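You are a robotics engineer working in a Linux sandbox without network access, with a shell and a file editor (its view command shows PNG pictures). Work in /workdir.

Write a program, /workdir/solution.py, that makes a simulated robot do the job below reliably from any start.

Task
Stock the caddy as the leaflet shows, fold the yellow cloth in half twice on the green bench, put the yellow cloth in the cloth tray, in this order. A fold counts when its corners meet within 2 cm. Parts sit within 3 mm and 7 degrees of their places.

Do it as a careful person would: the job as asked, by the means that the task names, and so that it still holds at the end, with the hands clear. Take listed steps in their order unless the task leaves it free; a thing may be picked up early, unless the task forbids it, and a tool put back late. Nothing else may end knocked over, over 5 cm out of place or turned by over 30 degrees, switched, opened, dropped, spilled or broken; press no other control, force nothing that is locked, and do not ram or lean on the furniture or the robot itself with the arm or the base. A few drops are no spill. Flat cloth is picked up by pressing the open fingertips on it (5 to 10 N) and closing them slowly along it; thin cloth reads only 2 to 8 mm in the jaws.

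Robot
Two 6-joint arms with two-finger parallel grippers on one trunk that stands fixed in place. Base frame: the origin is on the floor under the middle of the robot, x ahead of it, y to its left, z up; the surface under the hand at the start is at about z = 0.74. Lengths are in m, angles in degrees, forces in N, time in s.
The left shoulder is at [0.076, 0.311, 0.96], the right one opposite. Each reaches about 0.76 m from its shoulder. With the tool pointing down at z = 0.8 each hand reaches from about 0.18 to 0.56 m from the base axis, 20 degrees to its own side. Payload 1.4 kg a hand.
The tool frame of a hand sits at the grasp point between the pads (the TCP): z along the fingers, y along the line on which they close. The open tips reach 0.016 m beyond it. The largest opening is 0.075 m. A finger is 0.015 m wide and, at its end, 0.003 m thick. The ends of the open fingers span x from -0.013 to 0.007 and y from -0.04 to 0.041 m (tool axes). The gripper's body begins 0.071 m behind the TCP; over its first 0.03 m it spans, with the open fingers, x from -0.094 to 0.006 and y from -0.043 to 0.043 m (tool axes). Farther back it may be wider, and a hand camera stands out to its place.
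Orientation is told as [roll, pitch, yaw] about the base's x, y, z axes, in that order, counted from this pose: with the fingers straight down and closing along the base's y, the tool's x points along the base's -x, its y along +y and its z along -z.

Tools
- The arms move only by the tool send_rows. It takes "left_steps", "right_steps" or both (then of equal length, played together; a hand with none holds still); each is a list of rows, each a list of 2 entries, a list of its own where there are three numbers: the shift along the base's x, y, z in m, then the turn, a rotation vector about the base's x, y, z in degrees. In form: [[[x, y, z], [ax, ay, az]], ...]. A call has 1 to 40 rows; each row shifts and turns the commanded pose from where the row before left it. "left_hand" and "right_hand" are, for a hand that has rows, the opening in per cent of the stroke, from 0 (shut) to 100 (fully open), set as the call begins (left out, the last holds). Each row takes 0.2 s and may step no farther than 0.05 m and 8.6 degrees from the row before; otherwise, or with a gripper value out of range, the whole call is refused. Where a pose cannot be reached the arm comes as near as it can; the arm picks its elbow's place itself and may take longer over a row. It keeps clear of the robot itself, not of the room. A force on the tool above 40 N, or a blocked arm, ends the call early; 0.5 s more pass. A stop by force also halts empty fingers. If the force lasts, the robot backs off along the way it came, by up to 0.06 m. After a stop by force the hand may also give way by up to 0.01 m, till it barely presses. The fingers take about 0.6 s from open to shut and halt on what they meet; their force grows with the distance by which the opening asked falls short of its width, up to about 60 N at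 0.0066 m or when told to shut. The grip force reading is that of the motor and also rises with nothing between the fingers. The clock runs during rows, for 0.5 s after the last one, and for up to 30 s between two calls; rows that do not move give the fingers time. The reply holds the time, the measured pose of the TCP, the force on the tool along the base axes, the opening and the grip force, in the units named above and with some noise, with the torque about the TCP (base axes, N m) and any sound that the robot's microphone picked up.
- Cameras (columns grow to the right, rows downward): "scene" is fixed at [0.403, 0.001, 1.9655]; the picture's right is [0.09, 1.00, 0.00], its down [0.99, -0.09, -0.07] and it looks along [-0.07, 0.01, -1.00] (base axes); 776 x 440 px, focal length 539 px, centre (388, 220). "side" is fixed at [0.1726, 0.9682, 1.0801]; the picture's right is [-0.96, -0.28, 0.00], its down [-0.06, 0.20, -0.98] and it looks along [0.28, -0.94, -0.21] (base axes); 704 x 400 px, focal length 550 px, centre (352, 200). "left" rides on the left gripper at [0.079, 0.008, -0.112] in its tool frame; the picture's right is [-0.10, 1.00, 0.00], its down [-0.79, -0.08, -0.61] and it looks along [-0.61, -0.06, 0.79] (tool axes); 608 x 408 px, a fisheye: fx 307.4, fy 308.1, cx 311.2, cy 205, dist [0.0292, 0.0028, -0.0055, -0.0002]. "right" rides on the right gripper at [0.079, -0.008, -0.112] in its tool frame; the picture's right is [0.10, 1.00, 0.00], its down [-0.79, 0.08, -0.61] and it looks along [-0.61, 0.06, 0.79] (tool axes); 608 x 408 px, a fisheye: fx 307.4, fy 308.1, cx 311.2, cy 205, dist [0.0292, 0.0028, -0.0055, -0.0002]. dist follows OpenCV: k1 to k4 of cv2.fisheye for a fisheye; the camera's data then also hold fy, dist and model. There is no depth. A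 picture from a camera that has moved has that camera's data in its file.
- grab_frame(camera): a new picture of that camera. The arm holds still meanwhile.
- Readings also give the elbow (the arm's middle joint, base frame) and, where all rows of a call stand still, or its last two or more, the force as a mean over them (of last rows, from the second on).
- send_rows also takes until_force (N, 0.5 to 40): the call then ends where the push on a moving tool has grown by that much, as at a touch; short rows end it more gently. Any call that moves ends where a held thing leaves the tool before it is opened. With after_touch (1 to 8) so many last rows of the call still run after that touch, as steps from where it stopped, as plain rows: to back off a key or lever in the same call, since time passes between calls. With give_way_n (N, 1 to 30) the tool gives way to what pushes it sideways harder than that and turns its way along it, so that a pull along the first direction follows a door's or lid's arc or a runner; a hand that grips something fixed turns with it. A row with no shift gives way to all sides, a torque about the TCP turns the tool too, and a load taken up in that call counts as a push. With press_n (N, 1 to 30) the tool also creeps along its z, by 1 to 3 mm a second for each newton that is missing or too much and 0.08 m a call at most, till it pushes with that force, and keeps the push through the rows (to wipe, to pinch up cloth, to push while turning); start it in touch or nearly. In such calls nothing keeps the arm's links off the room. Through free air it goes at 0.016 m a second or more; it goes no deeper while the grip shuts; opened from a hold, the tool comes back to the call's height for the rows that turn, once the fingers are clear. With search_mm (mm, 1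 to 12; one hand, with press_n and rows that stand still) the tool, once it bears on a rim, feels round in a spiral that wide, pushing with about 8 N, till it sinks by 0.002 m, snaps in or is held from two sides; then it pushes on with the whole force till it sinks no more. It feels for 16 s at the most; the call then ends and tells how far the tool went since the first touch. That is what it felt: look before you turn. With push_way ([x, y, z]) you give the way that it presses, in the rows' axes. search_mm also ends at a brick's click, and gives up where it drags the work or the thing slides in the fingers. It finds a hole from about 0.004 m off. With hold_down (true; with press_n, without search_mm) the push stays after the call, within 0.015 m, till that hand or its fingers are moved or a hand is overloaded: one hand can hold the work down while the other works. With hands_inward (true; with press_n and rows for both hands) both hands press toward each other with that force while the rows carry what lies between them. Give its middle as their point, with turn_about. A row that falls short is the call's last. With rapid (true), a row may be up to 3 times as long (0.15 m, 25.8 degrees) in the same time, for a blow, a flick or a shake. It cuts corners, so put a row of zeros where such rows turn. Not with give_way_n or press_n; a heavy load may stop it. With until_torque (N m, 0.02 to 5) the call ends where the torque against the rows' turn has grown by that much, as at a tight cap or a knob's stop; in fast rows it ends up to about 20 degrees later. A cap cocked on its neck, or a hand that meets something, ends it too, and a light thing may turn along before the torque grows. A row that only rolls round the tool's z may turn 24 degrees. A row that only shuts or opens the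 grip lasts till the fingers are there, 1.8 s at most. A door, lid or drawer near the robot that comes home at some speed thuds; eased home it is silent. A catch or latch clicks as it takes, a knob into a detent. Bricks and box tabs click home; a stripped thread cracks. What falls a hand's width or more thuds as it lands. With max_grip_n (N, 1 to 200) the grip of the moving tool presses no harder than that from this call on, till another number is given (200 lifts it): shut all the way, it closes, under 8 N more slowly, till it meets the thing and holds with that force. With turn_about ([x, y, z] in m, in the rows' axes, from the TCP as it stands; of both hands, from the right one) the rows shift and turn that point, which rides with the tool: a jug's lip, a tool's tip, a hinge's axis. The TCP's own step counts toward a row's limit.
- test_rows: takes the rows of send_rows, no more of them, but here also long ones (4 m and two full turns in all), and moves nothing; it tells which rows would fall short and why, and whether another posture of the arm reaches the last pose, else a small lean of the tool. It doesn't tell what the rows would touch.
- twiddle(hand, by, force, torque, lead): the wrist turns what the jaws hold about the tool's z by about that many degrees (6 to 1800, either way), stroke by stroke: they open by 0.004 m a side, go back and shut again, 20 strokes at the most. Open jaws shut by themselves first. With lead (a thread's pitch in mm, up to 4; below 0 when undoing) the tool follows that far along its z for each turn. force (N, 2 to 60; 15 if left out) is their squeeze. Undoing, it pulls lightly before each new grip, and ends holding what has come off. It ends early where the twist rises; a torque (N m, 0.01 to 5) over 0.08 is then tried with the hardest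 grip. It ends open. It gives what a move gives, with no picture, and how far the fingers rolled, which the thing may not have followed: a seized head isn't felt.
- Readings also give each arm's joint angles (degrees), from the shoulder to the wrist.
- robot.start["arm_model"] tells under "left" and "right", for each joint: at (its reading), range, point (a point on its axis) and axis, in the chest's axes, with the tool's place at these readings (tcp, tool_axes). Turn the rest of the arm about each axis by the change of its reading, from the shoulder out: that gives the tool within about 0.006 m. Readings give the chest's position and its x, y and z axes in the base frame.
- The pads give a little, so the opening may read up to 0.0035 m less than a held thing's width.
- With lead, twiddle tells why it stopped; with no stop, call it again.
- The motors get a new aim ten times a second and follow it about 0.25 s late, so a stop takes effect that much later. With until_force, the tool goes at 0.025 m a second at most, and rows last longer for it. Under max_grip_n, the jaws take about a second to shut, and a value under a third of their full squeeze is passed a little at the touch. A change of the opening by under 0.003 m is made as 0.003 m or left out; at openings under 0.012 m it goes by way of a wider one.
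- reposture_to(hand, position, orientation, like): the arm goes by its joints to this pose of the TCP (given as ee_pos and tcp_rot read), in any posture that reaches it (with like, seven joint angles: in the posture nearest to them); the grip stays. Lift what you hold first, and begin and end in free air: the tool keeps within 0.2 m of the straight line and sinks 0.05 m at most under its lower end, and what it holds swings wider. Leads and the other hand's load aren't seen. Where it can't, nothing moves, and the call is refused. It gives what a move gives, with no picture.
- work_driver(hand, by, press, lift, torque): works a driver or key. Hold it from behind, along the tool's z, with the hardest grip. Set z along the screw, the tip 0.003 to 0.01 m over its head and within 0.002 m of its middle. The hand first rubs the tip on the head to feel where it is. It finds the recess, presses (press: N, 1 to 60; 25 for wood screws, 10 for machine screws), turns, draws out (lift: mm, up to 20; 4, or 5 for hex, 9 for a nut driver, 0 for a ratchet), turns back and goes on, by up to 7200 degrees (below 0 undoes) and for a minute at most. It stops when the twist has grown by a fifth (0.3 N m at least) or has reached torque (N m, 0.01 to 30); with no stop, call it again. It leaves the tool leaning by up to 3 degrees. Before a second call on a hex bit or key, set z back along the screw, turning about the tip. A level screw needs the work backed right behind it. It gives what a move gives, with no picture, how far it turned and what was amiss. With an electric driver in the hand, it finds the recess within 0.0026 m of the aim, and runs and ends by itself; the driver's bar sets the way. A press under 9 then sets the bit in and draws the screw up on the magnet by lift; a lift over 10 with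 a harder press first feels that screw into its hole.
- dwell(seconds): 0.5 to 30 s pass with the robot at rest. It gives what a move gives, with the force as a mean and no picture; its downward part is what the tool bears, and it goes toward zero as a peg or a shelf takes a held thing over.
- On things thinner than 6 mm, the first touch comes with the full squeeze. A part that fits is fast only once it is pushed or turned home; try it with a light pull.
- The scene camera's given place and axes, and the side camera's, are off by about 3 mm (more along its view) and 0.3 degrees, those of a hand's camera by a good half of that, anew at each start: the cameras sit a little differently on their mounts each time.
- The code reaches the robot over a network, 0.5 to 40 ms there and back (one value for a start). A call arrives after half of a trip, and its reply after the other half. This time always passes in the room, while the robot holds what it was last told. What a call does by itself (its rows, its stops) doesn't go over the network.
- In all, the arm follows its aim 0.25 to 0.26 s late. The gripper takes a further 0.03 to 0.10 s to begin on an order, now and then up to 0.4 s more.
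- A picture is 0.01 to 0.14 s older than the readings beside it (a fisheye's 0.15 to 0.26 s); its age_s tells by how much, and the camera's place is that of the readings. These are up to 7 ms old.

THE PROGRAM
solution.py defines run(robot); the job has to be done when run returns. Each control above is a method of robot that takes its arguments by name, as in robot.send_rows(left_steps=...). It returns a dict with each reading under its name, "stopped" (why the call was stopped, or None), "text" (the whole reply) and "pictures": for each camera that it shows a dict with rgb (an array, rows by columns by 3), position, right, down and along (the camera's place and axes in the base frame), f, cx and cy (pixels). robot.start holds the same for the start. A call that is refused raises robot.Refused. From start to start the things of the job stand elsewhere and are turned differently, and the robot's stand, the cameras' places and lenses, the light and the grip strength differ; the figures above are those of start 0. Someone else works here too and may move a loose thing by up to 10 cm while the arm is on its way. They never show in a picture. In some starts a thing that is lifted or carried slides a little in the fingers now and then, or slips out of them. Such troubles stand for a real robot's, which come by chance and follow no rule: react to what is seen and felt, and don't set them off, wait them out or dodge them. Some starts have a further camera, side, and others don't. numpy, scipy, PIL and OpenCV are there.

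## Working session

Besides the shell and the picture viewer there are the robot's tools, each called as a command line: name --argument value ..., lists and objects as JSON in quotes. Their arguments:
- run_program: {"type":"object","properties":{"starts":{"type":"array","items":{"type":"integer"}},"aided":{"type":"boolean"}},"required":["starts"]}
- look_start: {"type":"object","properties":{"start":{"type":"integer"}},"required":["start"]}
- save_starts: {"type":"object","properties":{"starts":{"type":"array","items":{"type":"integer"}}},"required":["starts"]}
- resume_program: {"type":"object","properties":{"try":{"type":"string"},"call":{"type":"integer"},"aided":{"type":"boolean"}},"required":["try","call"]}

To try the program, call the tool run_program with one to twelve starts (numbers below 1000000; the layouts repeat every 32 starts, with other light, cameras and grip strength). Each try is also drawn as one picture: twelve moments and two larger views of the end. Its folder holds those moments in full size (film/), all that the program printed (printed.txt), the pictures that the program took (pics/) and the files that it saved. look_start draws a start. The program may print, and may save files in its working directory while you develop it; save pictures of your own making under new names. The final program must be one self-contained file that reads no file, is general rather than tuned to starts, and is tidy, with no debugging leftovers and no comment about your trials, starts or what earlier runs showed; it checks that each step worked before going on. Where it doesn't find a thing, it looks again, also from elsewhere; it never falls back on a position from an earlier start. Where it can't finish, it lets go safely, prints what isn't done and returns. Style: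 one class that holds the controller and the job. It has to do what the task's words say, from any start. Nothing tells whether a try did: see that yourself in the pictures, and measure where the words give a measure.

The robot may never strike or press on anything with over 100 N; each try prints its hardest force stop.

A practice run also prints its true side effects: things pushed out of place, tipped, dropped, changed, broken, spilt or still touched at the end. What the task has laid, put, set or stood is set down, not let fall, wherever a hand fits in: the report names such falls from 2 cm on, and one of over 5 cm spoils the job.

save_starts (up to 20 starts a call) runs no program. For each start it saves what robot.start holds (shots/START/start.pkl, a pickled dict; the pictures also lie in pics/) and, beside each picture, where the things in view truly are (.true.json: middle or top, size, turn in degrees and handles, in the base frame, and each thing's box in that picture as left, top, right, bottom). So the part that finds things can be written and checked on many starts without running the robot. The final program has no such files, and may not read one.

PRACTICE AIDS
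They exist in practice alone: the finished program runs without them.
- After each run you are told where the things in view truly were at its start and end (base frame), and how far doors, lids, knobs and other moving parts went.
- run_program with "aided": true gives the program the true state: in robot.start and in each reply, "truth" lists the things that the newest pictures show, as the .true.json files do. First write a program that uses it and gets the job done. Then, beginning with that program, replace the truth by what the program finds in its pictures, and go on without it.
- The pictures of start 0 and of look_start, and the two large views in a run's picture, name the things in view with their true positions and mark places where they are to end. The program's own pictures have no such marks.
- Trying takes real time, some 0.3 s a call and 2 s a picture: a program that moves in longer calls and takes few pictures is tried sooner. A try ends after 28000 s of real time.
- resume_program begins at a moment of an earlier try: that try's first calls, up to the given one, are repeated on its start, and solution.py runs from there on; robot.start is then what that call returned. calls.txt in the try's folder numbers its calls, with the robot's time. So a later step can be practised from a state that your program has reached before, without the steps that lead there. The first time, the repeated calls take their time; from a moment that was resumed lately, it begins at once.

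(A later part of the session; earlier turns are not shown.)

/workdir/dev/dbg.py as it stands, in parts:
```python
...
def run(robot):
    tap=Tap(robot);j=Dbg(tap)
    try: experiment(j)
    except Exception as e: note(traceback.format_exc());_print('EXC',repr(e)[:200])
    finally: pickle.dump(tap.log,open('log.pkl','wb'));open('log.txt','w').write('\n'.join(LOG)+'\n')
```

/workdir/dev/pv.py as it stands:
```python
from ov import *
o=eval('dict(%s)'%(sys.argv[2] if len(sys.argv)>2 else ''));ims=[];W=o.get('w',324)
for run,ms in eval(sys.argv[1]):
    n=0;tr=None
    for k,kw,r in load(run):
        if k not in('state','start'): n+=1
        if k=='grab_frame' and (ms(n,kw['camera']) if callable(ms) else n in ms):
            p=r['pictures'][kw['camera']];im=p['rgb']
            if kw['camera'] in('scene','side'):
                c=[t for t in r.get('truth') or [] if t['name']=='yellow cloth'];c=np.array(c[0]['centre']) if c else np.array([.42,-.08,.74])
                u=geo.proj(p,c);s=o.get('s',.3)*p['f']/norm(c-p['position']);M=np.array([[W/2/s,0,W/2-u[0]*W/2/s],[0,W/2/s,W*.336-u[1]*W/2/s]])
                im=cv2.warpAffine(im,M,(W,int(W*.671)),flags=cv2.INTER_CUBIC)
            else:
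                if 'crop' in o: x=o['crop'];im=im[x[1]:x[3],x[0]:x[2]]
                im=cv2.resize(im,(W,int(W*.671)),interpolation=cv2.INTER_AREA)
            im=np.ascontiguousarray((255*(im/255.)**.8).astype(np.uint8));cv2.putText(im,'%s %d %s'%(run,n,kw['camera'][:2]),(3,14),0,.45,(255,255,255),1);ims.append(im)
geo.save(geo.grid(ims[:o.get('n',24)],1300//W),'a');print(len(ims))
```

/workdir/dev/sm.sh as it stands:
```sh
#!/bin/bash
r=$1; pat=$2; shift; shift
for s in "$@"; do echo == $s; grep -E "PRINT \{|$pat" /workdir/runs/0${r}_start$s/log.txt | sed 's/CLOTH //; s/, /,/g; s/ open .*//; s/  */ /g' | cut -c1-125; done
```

run_program --starts '[7,39,29,61,3,35,26,58,10,42,19,51]' --aided true

```text
start 7: the program ran to its end; ended at 176 s after 101 calls; force stops 0; side effects: none; picture: runs/022_start7/film.png
truly, at the start (base frame, m): caddy middle [0.574, 0.314, 0.757], turned 98.0 degrees; blue tissue pack middle [0.458, 0.481, 0.775], turned 38.0 degrees; red air blower middle [0.371, 0.548, 0.797], turned 51.0 degrees; dropper bottle middle [0.38, 0.383, 0.787], turned 57.0 degrees; purple inspection torch middle [0.302, 0.396, 0.775], turned -173.0 degrees; swab tube middle [0.286, 0.45, 0.779], turned 27.0 degrees; finger cot jar middle [0.385, 0.454, 0.77], turned -137.0 degrees; yellow cloth middle [0.488, 0.025, 0.742], its own corners [[0.329, 0.161, 0.741], [0.353, -0.134, 0.741], [0.646, -0.095, 0.741], [0.625, 0.171, 0.741]], 95% lying open; green bench top [0.63, 0.05, 0.74], turned 90.0 degrees; cloth tray top [0.421, -0.315, 0.744], turned 101.0 degrees; cloth tray middle [0.421, -0.315, 0.751], turned -79.0 degrees
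truly, at the end (base frame, m): caddy middle [0.574, 0.314, 0.757], turned 98.0 degrees; blue tissue pack middle [0.458, 0.481, 0.775], turned 38.0 degrees; red air blower middle [0.371, 0.548, 0.797], turned 51.0 degrees; dropper bottle middle [0.38, 0.383, 0.787], turned 57.0 degrees; purple inspection torch middle [0.302, 0.396, 0.775], turned -173.0 degrees; swab tube middle [0.286, 0.45, 0.779], turned 27.0 degrees; finger cot jar middle [0.385, 0.454, 0.77], turned -137.0 degrees; yellow cloth middle [0.409, -0.316, 0.751], its own corners [[0.452, -0.219, 0.748], [0.446, -0.278, 0.765], [0.519, -0.36, 0.745], [0.46, -0.206, 0.745]], 33% lying open; green bench top [0.63, 0.05, 0.74], turned 90.0 degrees; cloth tray top [0.421, -0.315, 0.744], turned 101.0 degrees; cloth tray middle [0.421, -0.315, 0.751], turned -79.0 degrees
{'off': (0.05, 0.07), 'w': (0.045, 0.04, 0.05), 'gap': (0.008, -0.007, 0.008), 't': (0.002, 0, 0.007), 'steps': (0, 0, 0), 'high': 0.07}
FOLD1 [-17. -11.   2.] [-2. 22.  4.]
FOLD2 [[-16, 49, -4], [-24, -3, 18], [48, -111, -6], [-8, 66, -6]] 186
TRAY [[-17, 47, -3], [-23, -12, 14], [50, -94, -6], [-9, 60, -6]] 165

start 39: the program ran to its end; ended at 174 s after 111 calls; force stops 1, the hardest at 40 N; side effects: none; picture: runs/022_start39/film.png
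truly, at the start (base frame, m): caddy middle [0.574, 0.314, 0.757], turned 98.0 degrees; blue tissue pack middle [0.458, 0.481, 0.775], turned 38.0 degrees; red air blower middle [0.371, 0.548, 0.797], turned 51.0 degrees; dropper bottle middle [0.38, 0.383, 0.787], turned 57.0 degrees; purple inspection torch middle [0.302, 0.396, 0.775], turned -173.0 degrees; swab tube middle [0.286, 0.45, 0.779], turned 27.0 degrees; finger cot jar middle [0.385, 0.454, 0.77], turned -137.0 degrees; yellow cloth middle [0.488, 0.025, 0.742], its own corners [[0.329, 0.161, 0.741], [0.353, -0.134, 0.741], [0.646, -0.095, 0.741], [0.625, 0.171, 0.741]], 95% lying open; green bench top [0.63, 0.05, 0.74], turned 90.0 degrees; cloth tray top [0.421, -0.315, 0.744], turned 101.0 degrees; cloth tray middle [0.421, -0.315, 0.751], turned -79.0 degrees
truly, at the end (base frame, m): caddy middle [0.574, 0.314, 0.757], turned 98.0 degrees; blue tissue pack middle [0.458, 0.481, 0.775], turned 38.0 degrees; red air blower middle [0.371, 0.548, 0.797], turned 51.0 degrees; dropper bottle middle [0.38, 0.383, 0.787], turned 57.0 degrees; purple inspection torch middle [0.302, 0.396, 0.775], turned -173.0 degrees; swab tube middle [0.286, 0.45, 0.779], turned 27.0 degrees; finger cot jar middle [0.385, 0.454, 0.77], turned -137.0 degrees; yellow cloth middle [0.391, -0.005, 0.746], its own corners [[0.421, 0.095, 0.743], [0.393, 0.047, 0.743], [0.523, -0.084, 0.741], [0.436, 0.109, 0.741]], 38% lying open; green bench top [0.63, 0.05, 0.74], turned 90.0 degrees; cloth tray top [0.421, -0.317, 0.744], turned 101.0 degrees; cloth tray middle [0.421, -0.317, 0.751], turned -79.0 degrees
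{'off': (0.05, 0.07), 'w': (0.045, 0.048, 0.05), 'gap': (0.008, 0.008, 0.008), 't': (0.002, 0.0045, 0.007), 'steps': (1, 1, 1), 'high': 0.18}
FOLD1 [-15. -16.   2.] [-9.  7. 11.]
FOLD2 [[-22, 53, 1], [-50, 5, 1], [80, -125, -1], [-7, 67, -1]] 211
EXC RuntimeError('stopped in row 2 (right hand): the force on the tool passed its limit at 40 N (the readings are from after the stop); the commanded pose is now the measured one')

start 29: the program ran to its end; ended at 190 s after 119 calls; force stops 0; side effects: none; picture: runs/022_start29/film.png
truly, at the start (base frame, m): caddy middle [0.534, 0.373, 0.757], turned -53.0 degrees; blue tissue pack middle [0.345, 0.459, 0.775], turned 62.0 degrees; red air blower middle [0.509, 0.14, 0.797], turned 52.0 degrees; dropper bottle middle [0.343, 0.284, 0.787], turned 119.0 degrees; purple inspection torch middle [0.33, 0.197, 0.775], turned -144.0 degrees; swab tube middle [0.423, 0.214, 0.779], turned 150.0 degrees; finger cot jar middle [0.249, 0.204, 0.77], turned 116.0 degrees; yellow cloth middle [0.425, -0.063, 0.742], its own corners [[0.256, 0.06, 0.741], [0.303, -0.232, 0.741], [0.592, -0.171, 0.741], [0.551, 0.093, 0.741]], 95% lying open; green bench top [0.63, -0.05, 0.74], turned 90.0 degrees; cloth tray top [0.536, -0.376, 0.744], turned 111.0 degrees; red grating case middle [0.4, 0.91, 0.749], turned -98.0 degrees
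truly, at the end (base frame, m): caddy middle [0.534, 0.373, 0.757], turned -53.0 degrees; blue tissue pack middle [0.345, 0.459, 0.775], turned 62.0 degrees; red air blower middle [0.509, 0.14, 0.797], turned 52.0 degrees; dropper bottle middle [0.343, 0.284, 0.787], turned 119.0 degrees; purple inspection torch middle [0.33, 0.197, 0.775], turned -144.0 degrees; swab tube middle [0.423, 0.214, 0.779], turned 150.0 degrees; finger cot jar middle [0.249, 0.204, 0.77], turned 116.0 degrees; yellow cloth middle [0.528, -0.38, 0.75], its own corners [[0.552, -0.282, 0.748], [0.563, -0.284, 0.745], [0.58, -0.317, 0.749], [0.548, -0.278, 0.745]], 29% lying open; green bench top [0.63, -0.05, 0.74], turned 90.0 degrees; cloth tray top [0.536, -0.376, 0.744], turned 111.0 degrees; cloth tray middle [0.536, -0.376, 0.751], turned -69.0 degrees
{'off': (0.035, 0.07), 'w': (0.045, 0.032, 0.05), 'gap': (0.008, -0.006, 0.008), 't': (0.002, 0, 0.007), 'steps': (1, 0, 1), 'high': 0.07}
FOLD1 [ -5. -12.  16.] [-13.   9.  14.]
FOLD2 [[-3, 7, 0], [6, 3, -3], [6, -27, 6], [-8, 16, -3]] 46
TRAY [[-9, 8, 1], [2, 6, -2], [19, -27, 2], [-13, 12, -2]] 51

start 61: the program ran to its end; ended at 229 s after 127 calls; force stops 0; side effects: none; picture: runs/022_start61/film.png
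truly, at the start (base frame, m): caddy middle [0.534, 0.373, 0.757], turned -53.0 degrees; blue tissue pack middle [0.345, 0.459, 0.775], turned 62.0 degrees; red air blower middle [0.509, 0.14, 0.797], turned 52.0 degrees; dropper bottle middle [0.343, 0.284, 0.787], turned 119.0 degrees; purple inspection torch middle [0.33, 0.197, 0.775], turned -144.0 degrees; swab tube middle [0.423, 0.214, 0.779], turned 150.0 degrees; finger cot jar middle [0.249, 0.204, 0.77], turned 116.0 degrees; yellow cloth middle [0.425, -0.063, 0.742], its own corners [[0.256, 0.06, 0.741], [0.303, -0.232, 0.741], [0.592, -0.171, 0.741], [0.551, 0.093, 0.741]], 95% lying open; green bench top [0.63, -0.05, 0.74], turned 90.0 degrees; cloth tray top [0.536, -0.376, 0.744], turned 111.0 degrees; cloth tray middle [0.536, -0.376, 0.751], turned -69.0 degrees
truly, at the end (base frame, m): caddy middle [0.534, 0.373, 0.757], turned -53.0 degrees; blue tissue pack middle [0.345, 0.459, 0.775], turned 62.0 degrees; red air blower middle [0.509, 0.14, 0.797], turned 52.0 degrees; dropper bottle middle [0.343, 0.284, 0.787], turned 119.0 degrees; purple inspection torch middle [0.33, 0.197, 0.775], turned -144.0 degrees; swab tube middle [0.423, 0.214, 0.779], turned 150.0 degrees; finger cot jar middle [0.249, 0.204, 0.77], turned 116.0 degrees; yellow cloth middle [0.389, -0.02, 0.745], its own corners [[0.428, 0.085, 0.745], [0.436, 0.066, 0.744], [0.517, -0.11, 0.741], [0.427, 0.095, 0.741]], 37% lying open; green bench top [0.63, -0.05, 0.74], turned 90.0 degrees; cloth tray top [0.536, -0.376, 0.744], turned 111.0 degrees; cloth tray middle [0.536, -0.376, 0.751], turned -69.0 degrees
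{'off': (0.008, 0.07), 'w': (0.045, 0.048, 0.05), 'gap': (0.008, 0.008, 0.008), 't': (0.002, 0.0045, 0.007), 'steps': (0, 1, 0), 'high': 0.18, 'iron':
FOLD1 [ -4. -11.  13.] [-15.  -6.   3.]
FOLD2 [[-24, 51, 2], [-16, 32, 1], [65, -144, -2], [-25, 61, -2]] 224
TRAY [[-24, 51, 2], [-16, 32, 1], [65, -144, -2], [-25, 61, -2]] 224

start 3: the program ran to its end; ended at 180 s after 109 calls; force stops 0; side effects: none; picture: runs/022_start3/film.png
truly, at the start (base frame, m): caddy middle [0.551, 0.327, 0.757], turned 92.0 degrees; blue tissue pack middle [0.369, 0.578, 0.775], turned -3.0 degrees; red air blower middle [0.496, 0.544, 0.797], turned -48.0 degrees; dropper bottle middle [0.377, 0.332, 0.787], turned 12.0 degrees; purple inspection torch middle [0.445, 0.308, 0.775], turned 104.0 degrees; swab tube middle [0.417, 0.39, 0.779], turned 87.0 degrees; finger cot jar middle [0.325, 0.434, 0.77], turned 38.0 degrees; yellow cloth middle [0.471, 0.031, 0.742], its own corners [[0.326, 0.181, 0.741], [0.321, -0.115, 0.741], [0.617, -0.104, 0.741], [0.622, 0.163, 0.741]], 95% lying open; green bench top [0.68, 0.05, 0.74], turned 90.0 degrees; cloth tray top [0.537, -0.242, 0.744], turned 102.0 degrees; cloth tray middle [0.537, -0.242, 0.751], turned -78.0 degrees
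truly, at the end (base frame, m): caddy middle [0.551, 0.327, 0.757], turned 92.0 degrees; blue tissue pack middle [0.369, 0.578, 0.775], turned -3.0 degrees; red air blower middle [0.496, 0.544, 0.797], turned -48.0 degrees; dropper bottle middle [0.377, 0.332, 0.787], turned 12.0 degrees; purple inspection torch middle [0.445, 0.308, 0.775], turned 104.0 degrees; swab tube middle [0.417, 0.39, 0.779], turned 87.0 degrees; finger cot jar middle [0.325, 0.434, 0.77], turned 38.0 degrees; yellow cloth middle [0.518, -0.221, 0.753], its own corners [[0.541, -0.111, 0.77], [0.509, -0.179, 0.75], [0.649, -0.287, 0.746], [0.544, -0.101, 0.766]], 36% lying open; green bench top [0.68, 0.05, 0.74], turned 90.0 degrees; cloth tray top [0.537, -0.242, 0.744], turned 102.0 degrees
{'off': (0.065, 0.07), 'w': (0.045, 0.048, 0.05), 'gap': (0.008, 0.008, 0.008), 't': (0.002, 0.0045, 0.007), 'steps': (0, 1, 0), 'high': 0.07}
FOLD1 [ -4. -12.   2.] [10. 13.  7.]
FOLD2 [[1, 63, 0], [-52, 4, 4], [46, -139, -2], [6, 71, -2]] 214
TRAY [[-20, 58, 12], [-52, -10, -8], [88, -118, -12], [-17, 68, 8]] 215

start 35: the program ran to its end; ended at 174 s after 107 calls; force stops 0; side effects: none; picture: runs/022_start35/film.png
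truly, at the start (base frame, m): caddy middle [0.551, 0.327, 0.757], turned 92.0 degrees; blue tissue pack middle [0.369, 0.579, 0.775], turned -3.0 degrees; red air blower middle [0.496, 0.544, 0.797], turned -48.0 degrees; dropper bottle middle [0.377, 0.333, 0.787], turned 12.0 degrees; purple inspection torch middle [0.444, 0.308, 0.775], turned 104.0 degrees; swab tube middle [0.417, 0.39, 0.779], turned 87.0 degrees; finger cot jar middle [0.325, 0.434, 0.77], turned 38.0 degrees; yellow cloth middle [0.471, 0.031, 0.742], its own corners [[0.326, 0.182, 0.741], [0.321, -0.114, 0.741], [0.617, -0.104, 0.741], [0.622, 0.163, 0.741]], 95% lying open; green bench top [0.68, 0.05, 0.74], turned 90.0 degrees; cloth tray top [0.537, -0.241, 0.744], turned 102.0 degrees; cloth tray middle [0.537, -0.241, 0.751], turned -78.0 degrees
truly, at the end (base frame, m): caddy middle [0.551, 0.327, 0.757], turned 92.0 degrees; blue tissue pack middle [0.369, 0.579, 0.775], turned -3.0 degrees; red air blower middle [0.496, 0.544, 0.797], turned -48.0 degrees; dropper bottle middle [0.377, 0.333, 0.787], turned 12.0 degrees; purple inspection torch middle [0.444, 0.308, 0.775], turned 104.0 degrees; swab tube middle [0.417, 0.39, 0.779], turned 87.0 degrees; finger cot jar middle [0.325, 0.434, 0.77], turned 38.0 degrees; yellow cloth middle [0.543, -0.238, 0.75], its own corners [[0.601, -0.16, 0.747], [0.61, -0.187, 0.754], [0.615, -0.173, 0.755], [0.605, -0.16, 0.745]], 26% lying open; green bench top [0.68, 0.05, 0.74], turned 90.0 degrees; cloth tray top [0.537, -0.241, 0.744], turned 102.0 degrees
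{'off': (0.05, 0.07), 'w': (0.035, 0.04, 0.05), 'gap': (-0.006, -0.007, 0.008), 't': (0, 0, 0.007), 'steps': (0, 1, 0), 'high': 0.07, 'sweep': ((0.045
FOLD1 [-8. -1. 13.] [-1. 16.  3.]
FOLD2 [[-4, 26, -7], [2, -11, 13], [2, -42, 4], [0, 27, -9]] 70
TRAY [[-7, 10, -3], [2, -17, 4], [7, -3, 5], [-3, 10, -5]] 29

start 26: the program ran to its end; ended at 78 s after 40 calls; force stops 0; side effects: ck cloth is still touched; picture: runs/022_start26/film.png
truly, at the start (base frame, m): caddy middle [0.504, 0.213, 0.757], turned -114.0 degrees; blue tissue pack middle [0.373, 0.302, 0.775], turned 168.0 degrees; red air blower middle [0.433, 0.499, 0.797], turned -83.0 degrees; dropper bottle middle [0.304, 0.25, 0.787], turned 143.0 degrees; purple inspection torch middle [0.32, 0.43, 0.775], turned -65.0 degrees; swab tube middle [0.527, 0.37, 0.779], turned -106.0 degrees; finger cot jar middle [0.291, 0.146, 0.77], turned -176.0 degrees; yellow cloth middle [0.488, -0.074, 0.742], its own corners [[0.318, 0.048, 0.741], [0.367, -0.244, 0.741], [0.655, -0.181, 0.741], [0.613, 0.083, 0.741]], 95% lying open; green bench top [0.63, -0.05, 0.74], turned 90.0 degrees; cloth tray top [0.424, -0.403, 0.744], turned 93.0 degrees; caddy leaflet middle [0.73, 0.203, 0.873], turned -88.0 degrees
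truly, at the end (base frame, m): caddy middle [0.504, 0.213, 0.757], turned -114.0 degrees; blue tissue pack middle [0.373, 0.302, 0.775], turned 168.0 degrees; red air blower middle [0.433, 0.499, 0.797], turned -83.0 degrees; dropper bottle middle [0.304, 0.25, 0.787], turned 143.0 degrees; purple inspection torch middle [0.32, 0.43, 0.775], turned -65.0 degrees; swab tube middle [0.527, 0.37, 0.779], turned -106.0 degrees; finger cot jar middle [0.291, 0.146, 0.77], turned -176.0 degrees; yellow cloth middle [0.475, -0.072, 0.741], its own corners [[0.31, 0.04, 0.753], [0.356, -0.244, 0.741], [0.643, -0.189, 0.741], [0.588, 0.101, 0.741]], 97% lying open; green bench top [0.63, -0.05, 0.74], turned 90.0 degrees; cloth tray top [0.424, -0.403, 0.744], turned 93.0 degrees; cloth tray middle [0.424, -0.403, 0.751], turned -87.0 degrees; caddy leaflet middle [0.73, 0.203, 0.873], turned -88.0 degrees
{'off': (0.035, 0.07), 'w': (0.04, 0.04, 0.05), 'gap': (0.008, -0.007, 0.008), 't': (0.002, 0, 0.007), 'steps': (1, 0, 0), 'high': 0.18, 'sweep': ((0.
EXC RuntimeError('stopped in row 1 (left hand): the held thing left the tool; the commanded pose is now the measured one')

start 58: the program ran to its end; ended at 86 s after 46 calls; force stops 0; side effects: ck cloth is still touched; picture: runs/022_start58/film.png
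truly, at the start (base frame, m): caddy middle [0.504, 0.213, 0.757], turned -114.0 degrees; blue tissue pack middle [0.373, 0.302, 0.775], turned 168.0 degrees; red air blower middle [0.433, 0.5, 0.797], turned -83.0 degrees; dropper bottle middle [0.304, 0.25, 0.787], turned 143.0 degrees; purple inspection torch middle [0.319, 0.43, 0.775], turned -65.0 degrees; swab tube middle [0.527, 0.371, 0.779], turned -106.0 degrees; finger cot jar middle [0.291, 0.146, 0.77], turned -176.0 degrees; yellow cloth middle [0.488, -0.074, 0.742], its own corners [[0.318, 0.048, 0.741], [0.367, -0.244, 0.741], [0.655, -0.18, 0.741], [0.612, 0.083, 0.741]], 95% lying open; green bench top [0.63, -0.05, 0.74], turned 90.0 degrees; cloth tray top [0.424, -0.403, 0.744], turned 93.0 degrees; caddy leaflet middle [0.73, 0.203, 0.873], turned -88.0 degrees
truly, at the end (base frame, m): caddy middle [0.504, 0.213, 0.757], turned -114.0 degrees; blue tissue pack middle [0.373, 0.302, 0.775], turned 168.0 degrees; red air blower middle [0.433, 0.5, 0.797], turned -83.0 degrees; dropper bottle middle [0.304, 0.25, 0.787], turned 143.0 degrees; purple inspection torch middle [0.319, 0.43, 0.775], turned -65.0 degrees; swab tube middle [0.527, 0.371, 0.779], turned -106.0 degrees; finger cot jar middle [0.291, 0.146, 0.77], turned -176.0 degrees; yellow cloth middle [0.474, -0.077, 0.742], its own corners [[0.335, 0.048, 0.758], [0.354, -0.242, 0.744], [0.643, -0.193, 0.741], [0.585, 0.099, 0.741]], 95% lying open; green bench top [0.63, -0.05, 0.74], turned 90.0 degrees; cloth tray top [0.424, -0.403, 0.744], turned 93.0 degrees; cloth tray middle [0.424, -0.403, 0.751], turned -87.0 degrees; caddy leaflet middle [0.73, 0.203, 0.873], turned -88.0 degrees
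{'off': (0.008, 0.07), 'w': (0.045, 0.04, 0.05), 'gap': (0.008, -0.007, 0.008), 't': (0.002, 0, 0.007), 'steps': (1, 1, 0), 'high': 0.07, 'iron': 0.01
EXC RuntimeError('stopped in row 4 (right hand): the held thing left the tool; the commanded pose is now the measured one')

start 10: the program ran to its end; ended at 195 s after 110 calls; force stops 0; side effects: none; picture: runs/022_start10/film.png
truly, at the start (base frame, m): caddy middle [0.67, 0.238, 0.757], turned 75.0 degrees; blue tissue pack middle [0.498, 0.405, 0.775], turned -140.0 degrees; red air blower middle [0.507, 0.227, 0.797], turned 137.0 degrees; dropper bottle middle [0.409, 0.38, 0.787], turned 135.0 degrees; purple inspection torch middle [0.526, 0.155, 0.775], turned -29.0 degrees; swab tube middle [0.462, 0.164, 0.779], turned -123.0 degrees; finger cot jar middle [0.405, 0.234, 0.77], turned 8.0 degrees; yellow cloth middle [0.601, -0.083, 0.742], its own corners [[0.459, 0.07, 0.741], [0.449, -0.226, 0.741], [0.744, -0.221, 0.741], [0.754, 0.046, 0.741]], 94% lying open; green bench top [0.73, -0.05, 0.74], turned 90.0 degrees; cloth tray top [0.573, -0.418, 0.744], turned 97.0 degrees
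truly, at the end (base frame, m): caddy middle [0.67, 0.238, 0.757], turned 75.0 degrees; blue tissue pack middle [0.498, 0.405, 0.775], turned -140.0 degrees; red air blower middle [0.507, 0.227, 0.797], turned 137.0 degrees; dropper bottle middle [0.409, 0.38, 0.787], turned 135.0 degrees; purple inspection torch middle [0.526, 0.155, 0.775], turned -29.0 degrees; swab tube middle [0.462, 0.164, 0.779], turned -123.0 degrees; finger cot jar middle [0.405, 0.234, 0.77], turned 8.0 degrees; yellow cloth middle [0.574, -0.4, 0.753], its own corners [[0.659, -0.492, 0.745], [0.644, -0.498, 0.745], [0.621, -0.333, 0.751], [0.62, -0.279, 0.76]], 33% lying open; green bench top [0.73, -0.05, 0.74], turned 90.0 degrees; cloth tray top [0.573, -0.418, 0.744], turned 97.0 degrees; cloth tray middle [0.573, -0.418, 0.751], turned -83.0 degrees
{'off': (0.065, 0.07), 'w': (0.045, 0.032, 0.05), 'gap': (0.008, -0.006, 0.008), 't': (0.002, 0, 0.007), 'steps': (1, 0, 0), 'high': 0.18, 'sweep': ((
FOLD1 [-12.  -9.   2.] [ 0. 18. 15.]
FOLD2 [[-9, -43, 4], [-11, -42, 0], [-15, -51, -2], [36, 137, -2]] 195
TRAY [[23, -92, -5], [8, -98, -5], [-15, 68, 1], [-16, 122, 10]] 221

start 42: the program ran to its end; ended at 112 s after 58 calls; force stops 0; side effects: none; picture: runs/022_start42/film.png
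truly, at the start (base frame, m): caddy middle [0.67, 0.238, 0.757], turned 75.0 degrees; blue tissue pack middle [0.497, 0.405, 0.775], turned -139.0 degrees; red air blower middle [0.507, 0.227, 0.797], turned 137.0 degrees; dropper bottle middle [0.408, 0.38, 0.787], turned 135.0 degrees; purple inspection torch middle [0.526, 0.155, 0.775], turned -29.0 degrees; swab tube middle [0.462, 0.164, 0.779], turned -123.0 degrees; finger cot jar middle [0.405, 0.234, 0.77], turned 8.0 degrees; yellow cloth middle [0.601, -0.083, 0.742], its own corners [[0.459, 0.07, 0.741], [0.449, -0.225, 0.741], [0.744, -0.22, 0.741], [0.754, 0.046, 0.741]], 94% lying open; green bench top [0.73, -0.05, 0.74], turned 90.0 degrees; cloth tray top [0.573, -0.418, 0.744], turned 97.0 degrees
truly, at the end (base frame, m): caddy middle [0.67, 0.238, 0.757], turned 75.0 degrees; blue tissue pack middle [0.497, 0.405, 0.775], turned -139.0 degrees; red air blower middle [0.507, 0.227, 0.797], turned 137.0 degrees; dropper bottle middle [0.408, 0.38, 0.787], turned 135.0 degrees; purple inspection torch middle [0.526, 0.155, 0.775], turned -29.0 degrees; swab tube middle [0.462, 0.164, 0.779], turned -123.0 degrees; finger cot jar middle [0.405, 0.234, 0.77], turned 8.0 degrees; yellow cloth middle [0.458, -0.025, 0.742], its own corners [[0.545, 0.11, 0.744], [0.512, -0.17, 0.743], [0.511, -0.182, 0.741], [0.546, 0.115, 0.741]], 51% lying open; green bench top [0.73, -0.05, 0.74], turned 90.0 degrees; cloth tray top [0.573, -0.418, 0.744], turned 97.0 degrees; cloth tray middle [0.573, -0.418, 0.751], turned -83.0 degrees
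{'off': (0.05, 0.07), 'w': (0.04, 0.048, 0.05), 'gap': (0.008, 0.008, 0.008), 't': (0.002, 0.0045, 0.007), 'steps': (1, 1, 1), 'high': 0.07}
FOLD1 [-1. -5.  3.] [ 1. 12.  2.]
EXC RuntimeError('there is no room to fold the cloth')

start 19: the program ran to its end; ended at 194 s after 108 calls; force stops 0; side effects: none; picture: runs/022_start19/film.png
truly, at the start (base frame, m): caddy middle [0.698, 0.357, 0.757], turned -88.0 degrees; blue tissue pack middle [0.523, 0.41, 0.775], turned -113.0 degrees; red air blower middle [0.421, 0.367, 0.797], turned 42.0 degrees; dropper bottle middle [0.451, 0.275, 0.787], turned -1.0 degrees; purple inspection torch middle [0.411, 0.49, 0.775], turned 164.0 degrees; swab tube middle [0.499, 0.317, 0.779], turned 59.0 degrees; finger cot jar middle [0.585, 0.281, 0.77], turned 53.0 degrees; yellow cloth middle [0.593, 0.027, 0.742], its own corners [[0.424, 0.15, 0.741], [0.471, -0.142, 0.741], [0.76, -0.081, 0.741], [0.718, 0.183, 0.741]], 95% lying open; green bench top [0.73, 0.05, 0.74], turned 90.0 degrees; cloth tray top [0.532, -0.316, 0.744], turned 75.0 degrees
truly, at the end (base frame, m): caddy middle [0.698, 0.357, 0.757], turned -88.0 degrees; blue tissue pack middle [0.523, 0.41, 0.775], turned -113.0 degrees; red air blower middle [0.421, 0.367, 0.797], turned 42.0 degrees; dropper bottle middle [0.451, 0.275, 0.787], turned -1.0 degrees; purple inspection torch middle [0.411, 0.49, 0.775], turned 164.0 degrees; swab tube middle [0.499, 0.317, 0.779], turned 59.0 degrees; finger cot jar middle [0.585, 0.281, 0.77], turned 53.0 degrees; yellow cloth middle [0.535, -0.254, 0.75], its own corners [[0.601, -0.143, 0.741], [0.565, -0.414, 0.751], [0.639, -0.349, 0.775], [0.557, -0.081, 0.741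]], 52% lying open; green bench top [0.73, 0.05, 0.74], turned 90.0 degrees; cloth tray top [0.532, -0.316, 0.744], turned 75.0 degrees; cloth tray middle [0.532, -0.316, 0.751], turned -105.0 degrees
{'off': (0.035, 0.07), 'w': (0.045, 0.04, 0.05), 'gap': (0.008, -0.007, 0.008), 't': (0.002, 0, 0.007), 'steps': (0, 1, 0), 'high': 0.05}
FOLD1 [  3. -16.   9.] [-11.   8.  25.]
FOLD2 [[-13, 136, 2], [14, -142, 10], [18, -146, -6], [-19, 151, -6]] 299
TRAY [[10, 104, -11], [-26, -167, -1], [48, -102, 23], [-34, 166, -11]] 333

start 51: the program ran to its end; ended at 189 s after 102 calls; force stops 0; side effects: none; picture: runs/022_start51/film.png
truly, at the start (base frame, m): caddy middle [0.698, 0.357, 0.757], turned -88.0 degrees; blue tissue pack middle [0.523, 0.41, 0.775], turned -113.0 degrees; red air blower middle [0.421, 0.367, 0.797], turned 42.0 degrees; dropper bottle middle [0.451, 0.275, 0.787], turned -1.0 degrees; purple inspection torch middle [0.411, 0.49, 0.775], turned 164.0 degrees; swab tube middle [0.499, 0.317, 0.779], turned 59.0 degrees; finger cot jar middle [0.585, 0.281, 0.77], turned 53.0 degrees; yellow cloth middle [0.593, 0.027, 0.742], its own corners [[0.424, 0.15, 0.741], [0.471, -0.142, 0.741], [0.76, -0.081, 0.741], [0.718, 0.183, 0.741]], 95% lying open; green bench top [0.73, 0.05, 0.74], turned 90.0 degrees; cloth tray top [0.532, -0.316, 0.744], turned 75.0 degrees; cloth tray middle [0.532, -0.316, 0.751], turned -105.0 degrees
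truly, at the end (base frame, m): caddy middle [0.698, 0.357, 0.757], turned -88.0 degrees; blue tissue pack middle [0.523, 0.41, 0.775], turned -113.0 degrees; red air blower middle [0.421, 0.367, 0.797], turned 42.0 degrees; dropper bottle middle [0.451, 0.275, 0.787], turned -1.0 degrees; purple inspection torch middle [0.411, 0.49, 0.775], turned 164.0 degrees; swab tube middle [0.499, 0.317, 0.779], turned 59.0 degrees; finger cot jar middle [0.585, 0.281, 0.77], turned 53.0 degrees; yellow cloth middle [0.456, 0.048, 0.748], its own corners [[0.514, 0.142, 0.743], [0.51, 0.098, 0.755], [0.551, -0.08, 0.741], [0.504, 0.159, 0.741]], 35% lying open; green bench top [0.73, 0.05, 0.74], turned 90.0 degrees; cloth tray top [0.532, -0.316, 0.744], turned 75.0 degrees; cloth tray middle [0.532, -0.316, 0.751], turned -105.0 degrees
{'off': (0.05, 0.07), 'w': (0.035, 0.04, 0.05), 'gap': (-0.006, -0.007, 0.008), 't': (0, 0, 0.007), 'steps': (0, 0, 0), 'high': 0.09}
FOLD1 [-5. -9. 12.] [-6.  2.  9.]
FOLD2 [[-6, 62, -2], [-10, 18, 10], [31, -160, -4], [-16, 79, -4]] 244
TRAY [[-6, 62, -2], [-10, 18, 10], [31, -160, -4], [-16, 79, -4]] 244
```

```bash
cd /workdir/dev; ./sm.sh 22 "PINCH|iron|PLAN2" 7 39 29 61 3 35 26 58 10 42 19 51 | grep -v "^PRINT {" | sed 's/PINCH//; s/\[[-0-9. ]*\] right/ right/; s/PLAN2 [0-9.]*/P2/' | cut -c1-110; python - <<'E'
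import re,subprocess
L=[]
for s in (7,39,61,3,10,51):
    t=open(f'/workdir/runs/022_start{s}/log.txt').read()
    n=[int(re.search(r'\[(\d+) \d+\] CLOTH FOLD1',t).group(1))]+[int(re.findall(r'\[(\d+) \d+\] CLOTH '+k,t)[1]) for k in ('pinched','lifted')]
    n.append(int(re.search(r'\[(\d+) \d+\] CLOTH FOLD2',t).group(1)))
    L.append((f'22:{s}',n))
subprocess.run(['python','pv.py',repr(L),'w=324,crop=(130,0,490,242),s=.2'])
E
```

```text
== 7
[34 75]  left soft 1.8 firm 1.8  right soft 10.6 firm 2.3 [-1. -1.2 9.6]
[51 99] P2 left 0 30
[61 122]  left soft 2.8 firm 2.3 [-2.6 4.2 8.6]
[86 158]  right soft 11.5 firm 3.9 [-0.8 -1.3 9.3]
== 39
[42 82]  left soft 7.8 firm 1.8  right soft 2.3 firm 1.8 [-1.8 -0.7 9.1]
[59 107] P2 right 0 40
[77 130]  right soft 1.8 firm 1.8 [-2.2 -2.3 9.4]
== 29
[42 80]  left soft 2.4 firm 2.4  right soft 2.4 firm 2.0 [-0.5 -1. 11.3]
[60 105] P2 right 0 30
[70 121]  right soft 2.8 firm 2.8 [-1. -1.7 11.1]
[104 169]  right soft 2.4 firm 2.0 [-1.5 -1.8 9.9]
== 61
[34 72]  left soft 2.5 firm 2.5  right soft 17.6 firm 1.1 [-1.4 0.3 11.6]
[56 98] ironing [[433,93,741],[457,-194,744],[473,-189,741],[432,104,740]] top 0.755
[58 100] ironed [[427,94,754],[454,-196,745],[470,-191,741],[431,105,741]] top 0.755
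[64 135] ironing [[432,94,741],[459,-193,741],[475,-188,741],[431,105,740]] top 0.755
[66 137] ironed [[424,96,754],[458,-194,744],[473,-188,741],[428,107,741]] top 0.755
[69 146] P2 right 0 30
[87 168]  right soft 8.6 firm 2.5 [-3. -2.7 11.8]
[112 206]  right soft 0.0 firm 0.0 [-2.1 -3.8 11.4]
== 3
[33 71]  left soft 2.1 firm 2.1  right soft 2.5 firm 2.1 [ 0. -0.8 10.7]
[51 95] P2 left 0 20
[69 122]  left soft 7.6 firm 7.6 [ 2.4 -3.2 8.4]
[94 160]  right soft 7.1 firm 7.1 [ 0.1 -0.8 9.5]
== 35
[33 68]  left soft 2.6 firm 2.0  right soft 2.3 firm 1.7 [-0.9 -1.1 12. ]
[51 93] P2 left 0 10
[67 118]  left soft 4.1 firm 3.2 [ 0.2 -2.4 8.6]
[92 155]  right soft 16.8 firm 9.3 [-3. -3.5 12.4]
== 26
== 58
[42 83]  left soft 1.7 firm 1.7  right soft 6.1 firm 6.0 [0.8 1. 8.1]
== 10
[42 90]  left soft 2.8 firm 2.1  right soft 2.4 firm 1.8 [ 1.5 -0.1 6.4]
[60 116] P2 right 2 30
[70 136]  right soft 12.9 firm 6.6 [-3.8 -3.2 8.5]
[95 172]  right soft 9.1 firm 3.2 [-1.2 0.2 8.1]
== 42
[40 85]  left soft 2.9 firm 2.1  right soft 2.1 firm 1.7 [-0.9 -0.9 7. ]
== 19
[33 81]  left soft 2.6 firm 2.0  right soft 2.0 firm 2.0 [-2.1 -1.5 11.9]
[51 108] P2 left 0 40
[68 139]  left soft 0.0 firm 0.0 [ 2. -4.5 6.1]
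[93 176]  right soft 13.6 firm 2.0 [-1.9 -1.4 10.1]
== 51
[33 82]  left soft 2.7 firm 2.1  right soft 2.7 firm 2.1 [-3.2 -0.9 11.8]
[51 108] P2 left 0 30
[62 131]  left soft 8.0 firm 3.8 [-1.2 1.4 9.5]
[87 169]  right soft 0.8 firm 0.8 [-4.2 -4.1 14.5]
24
```

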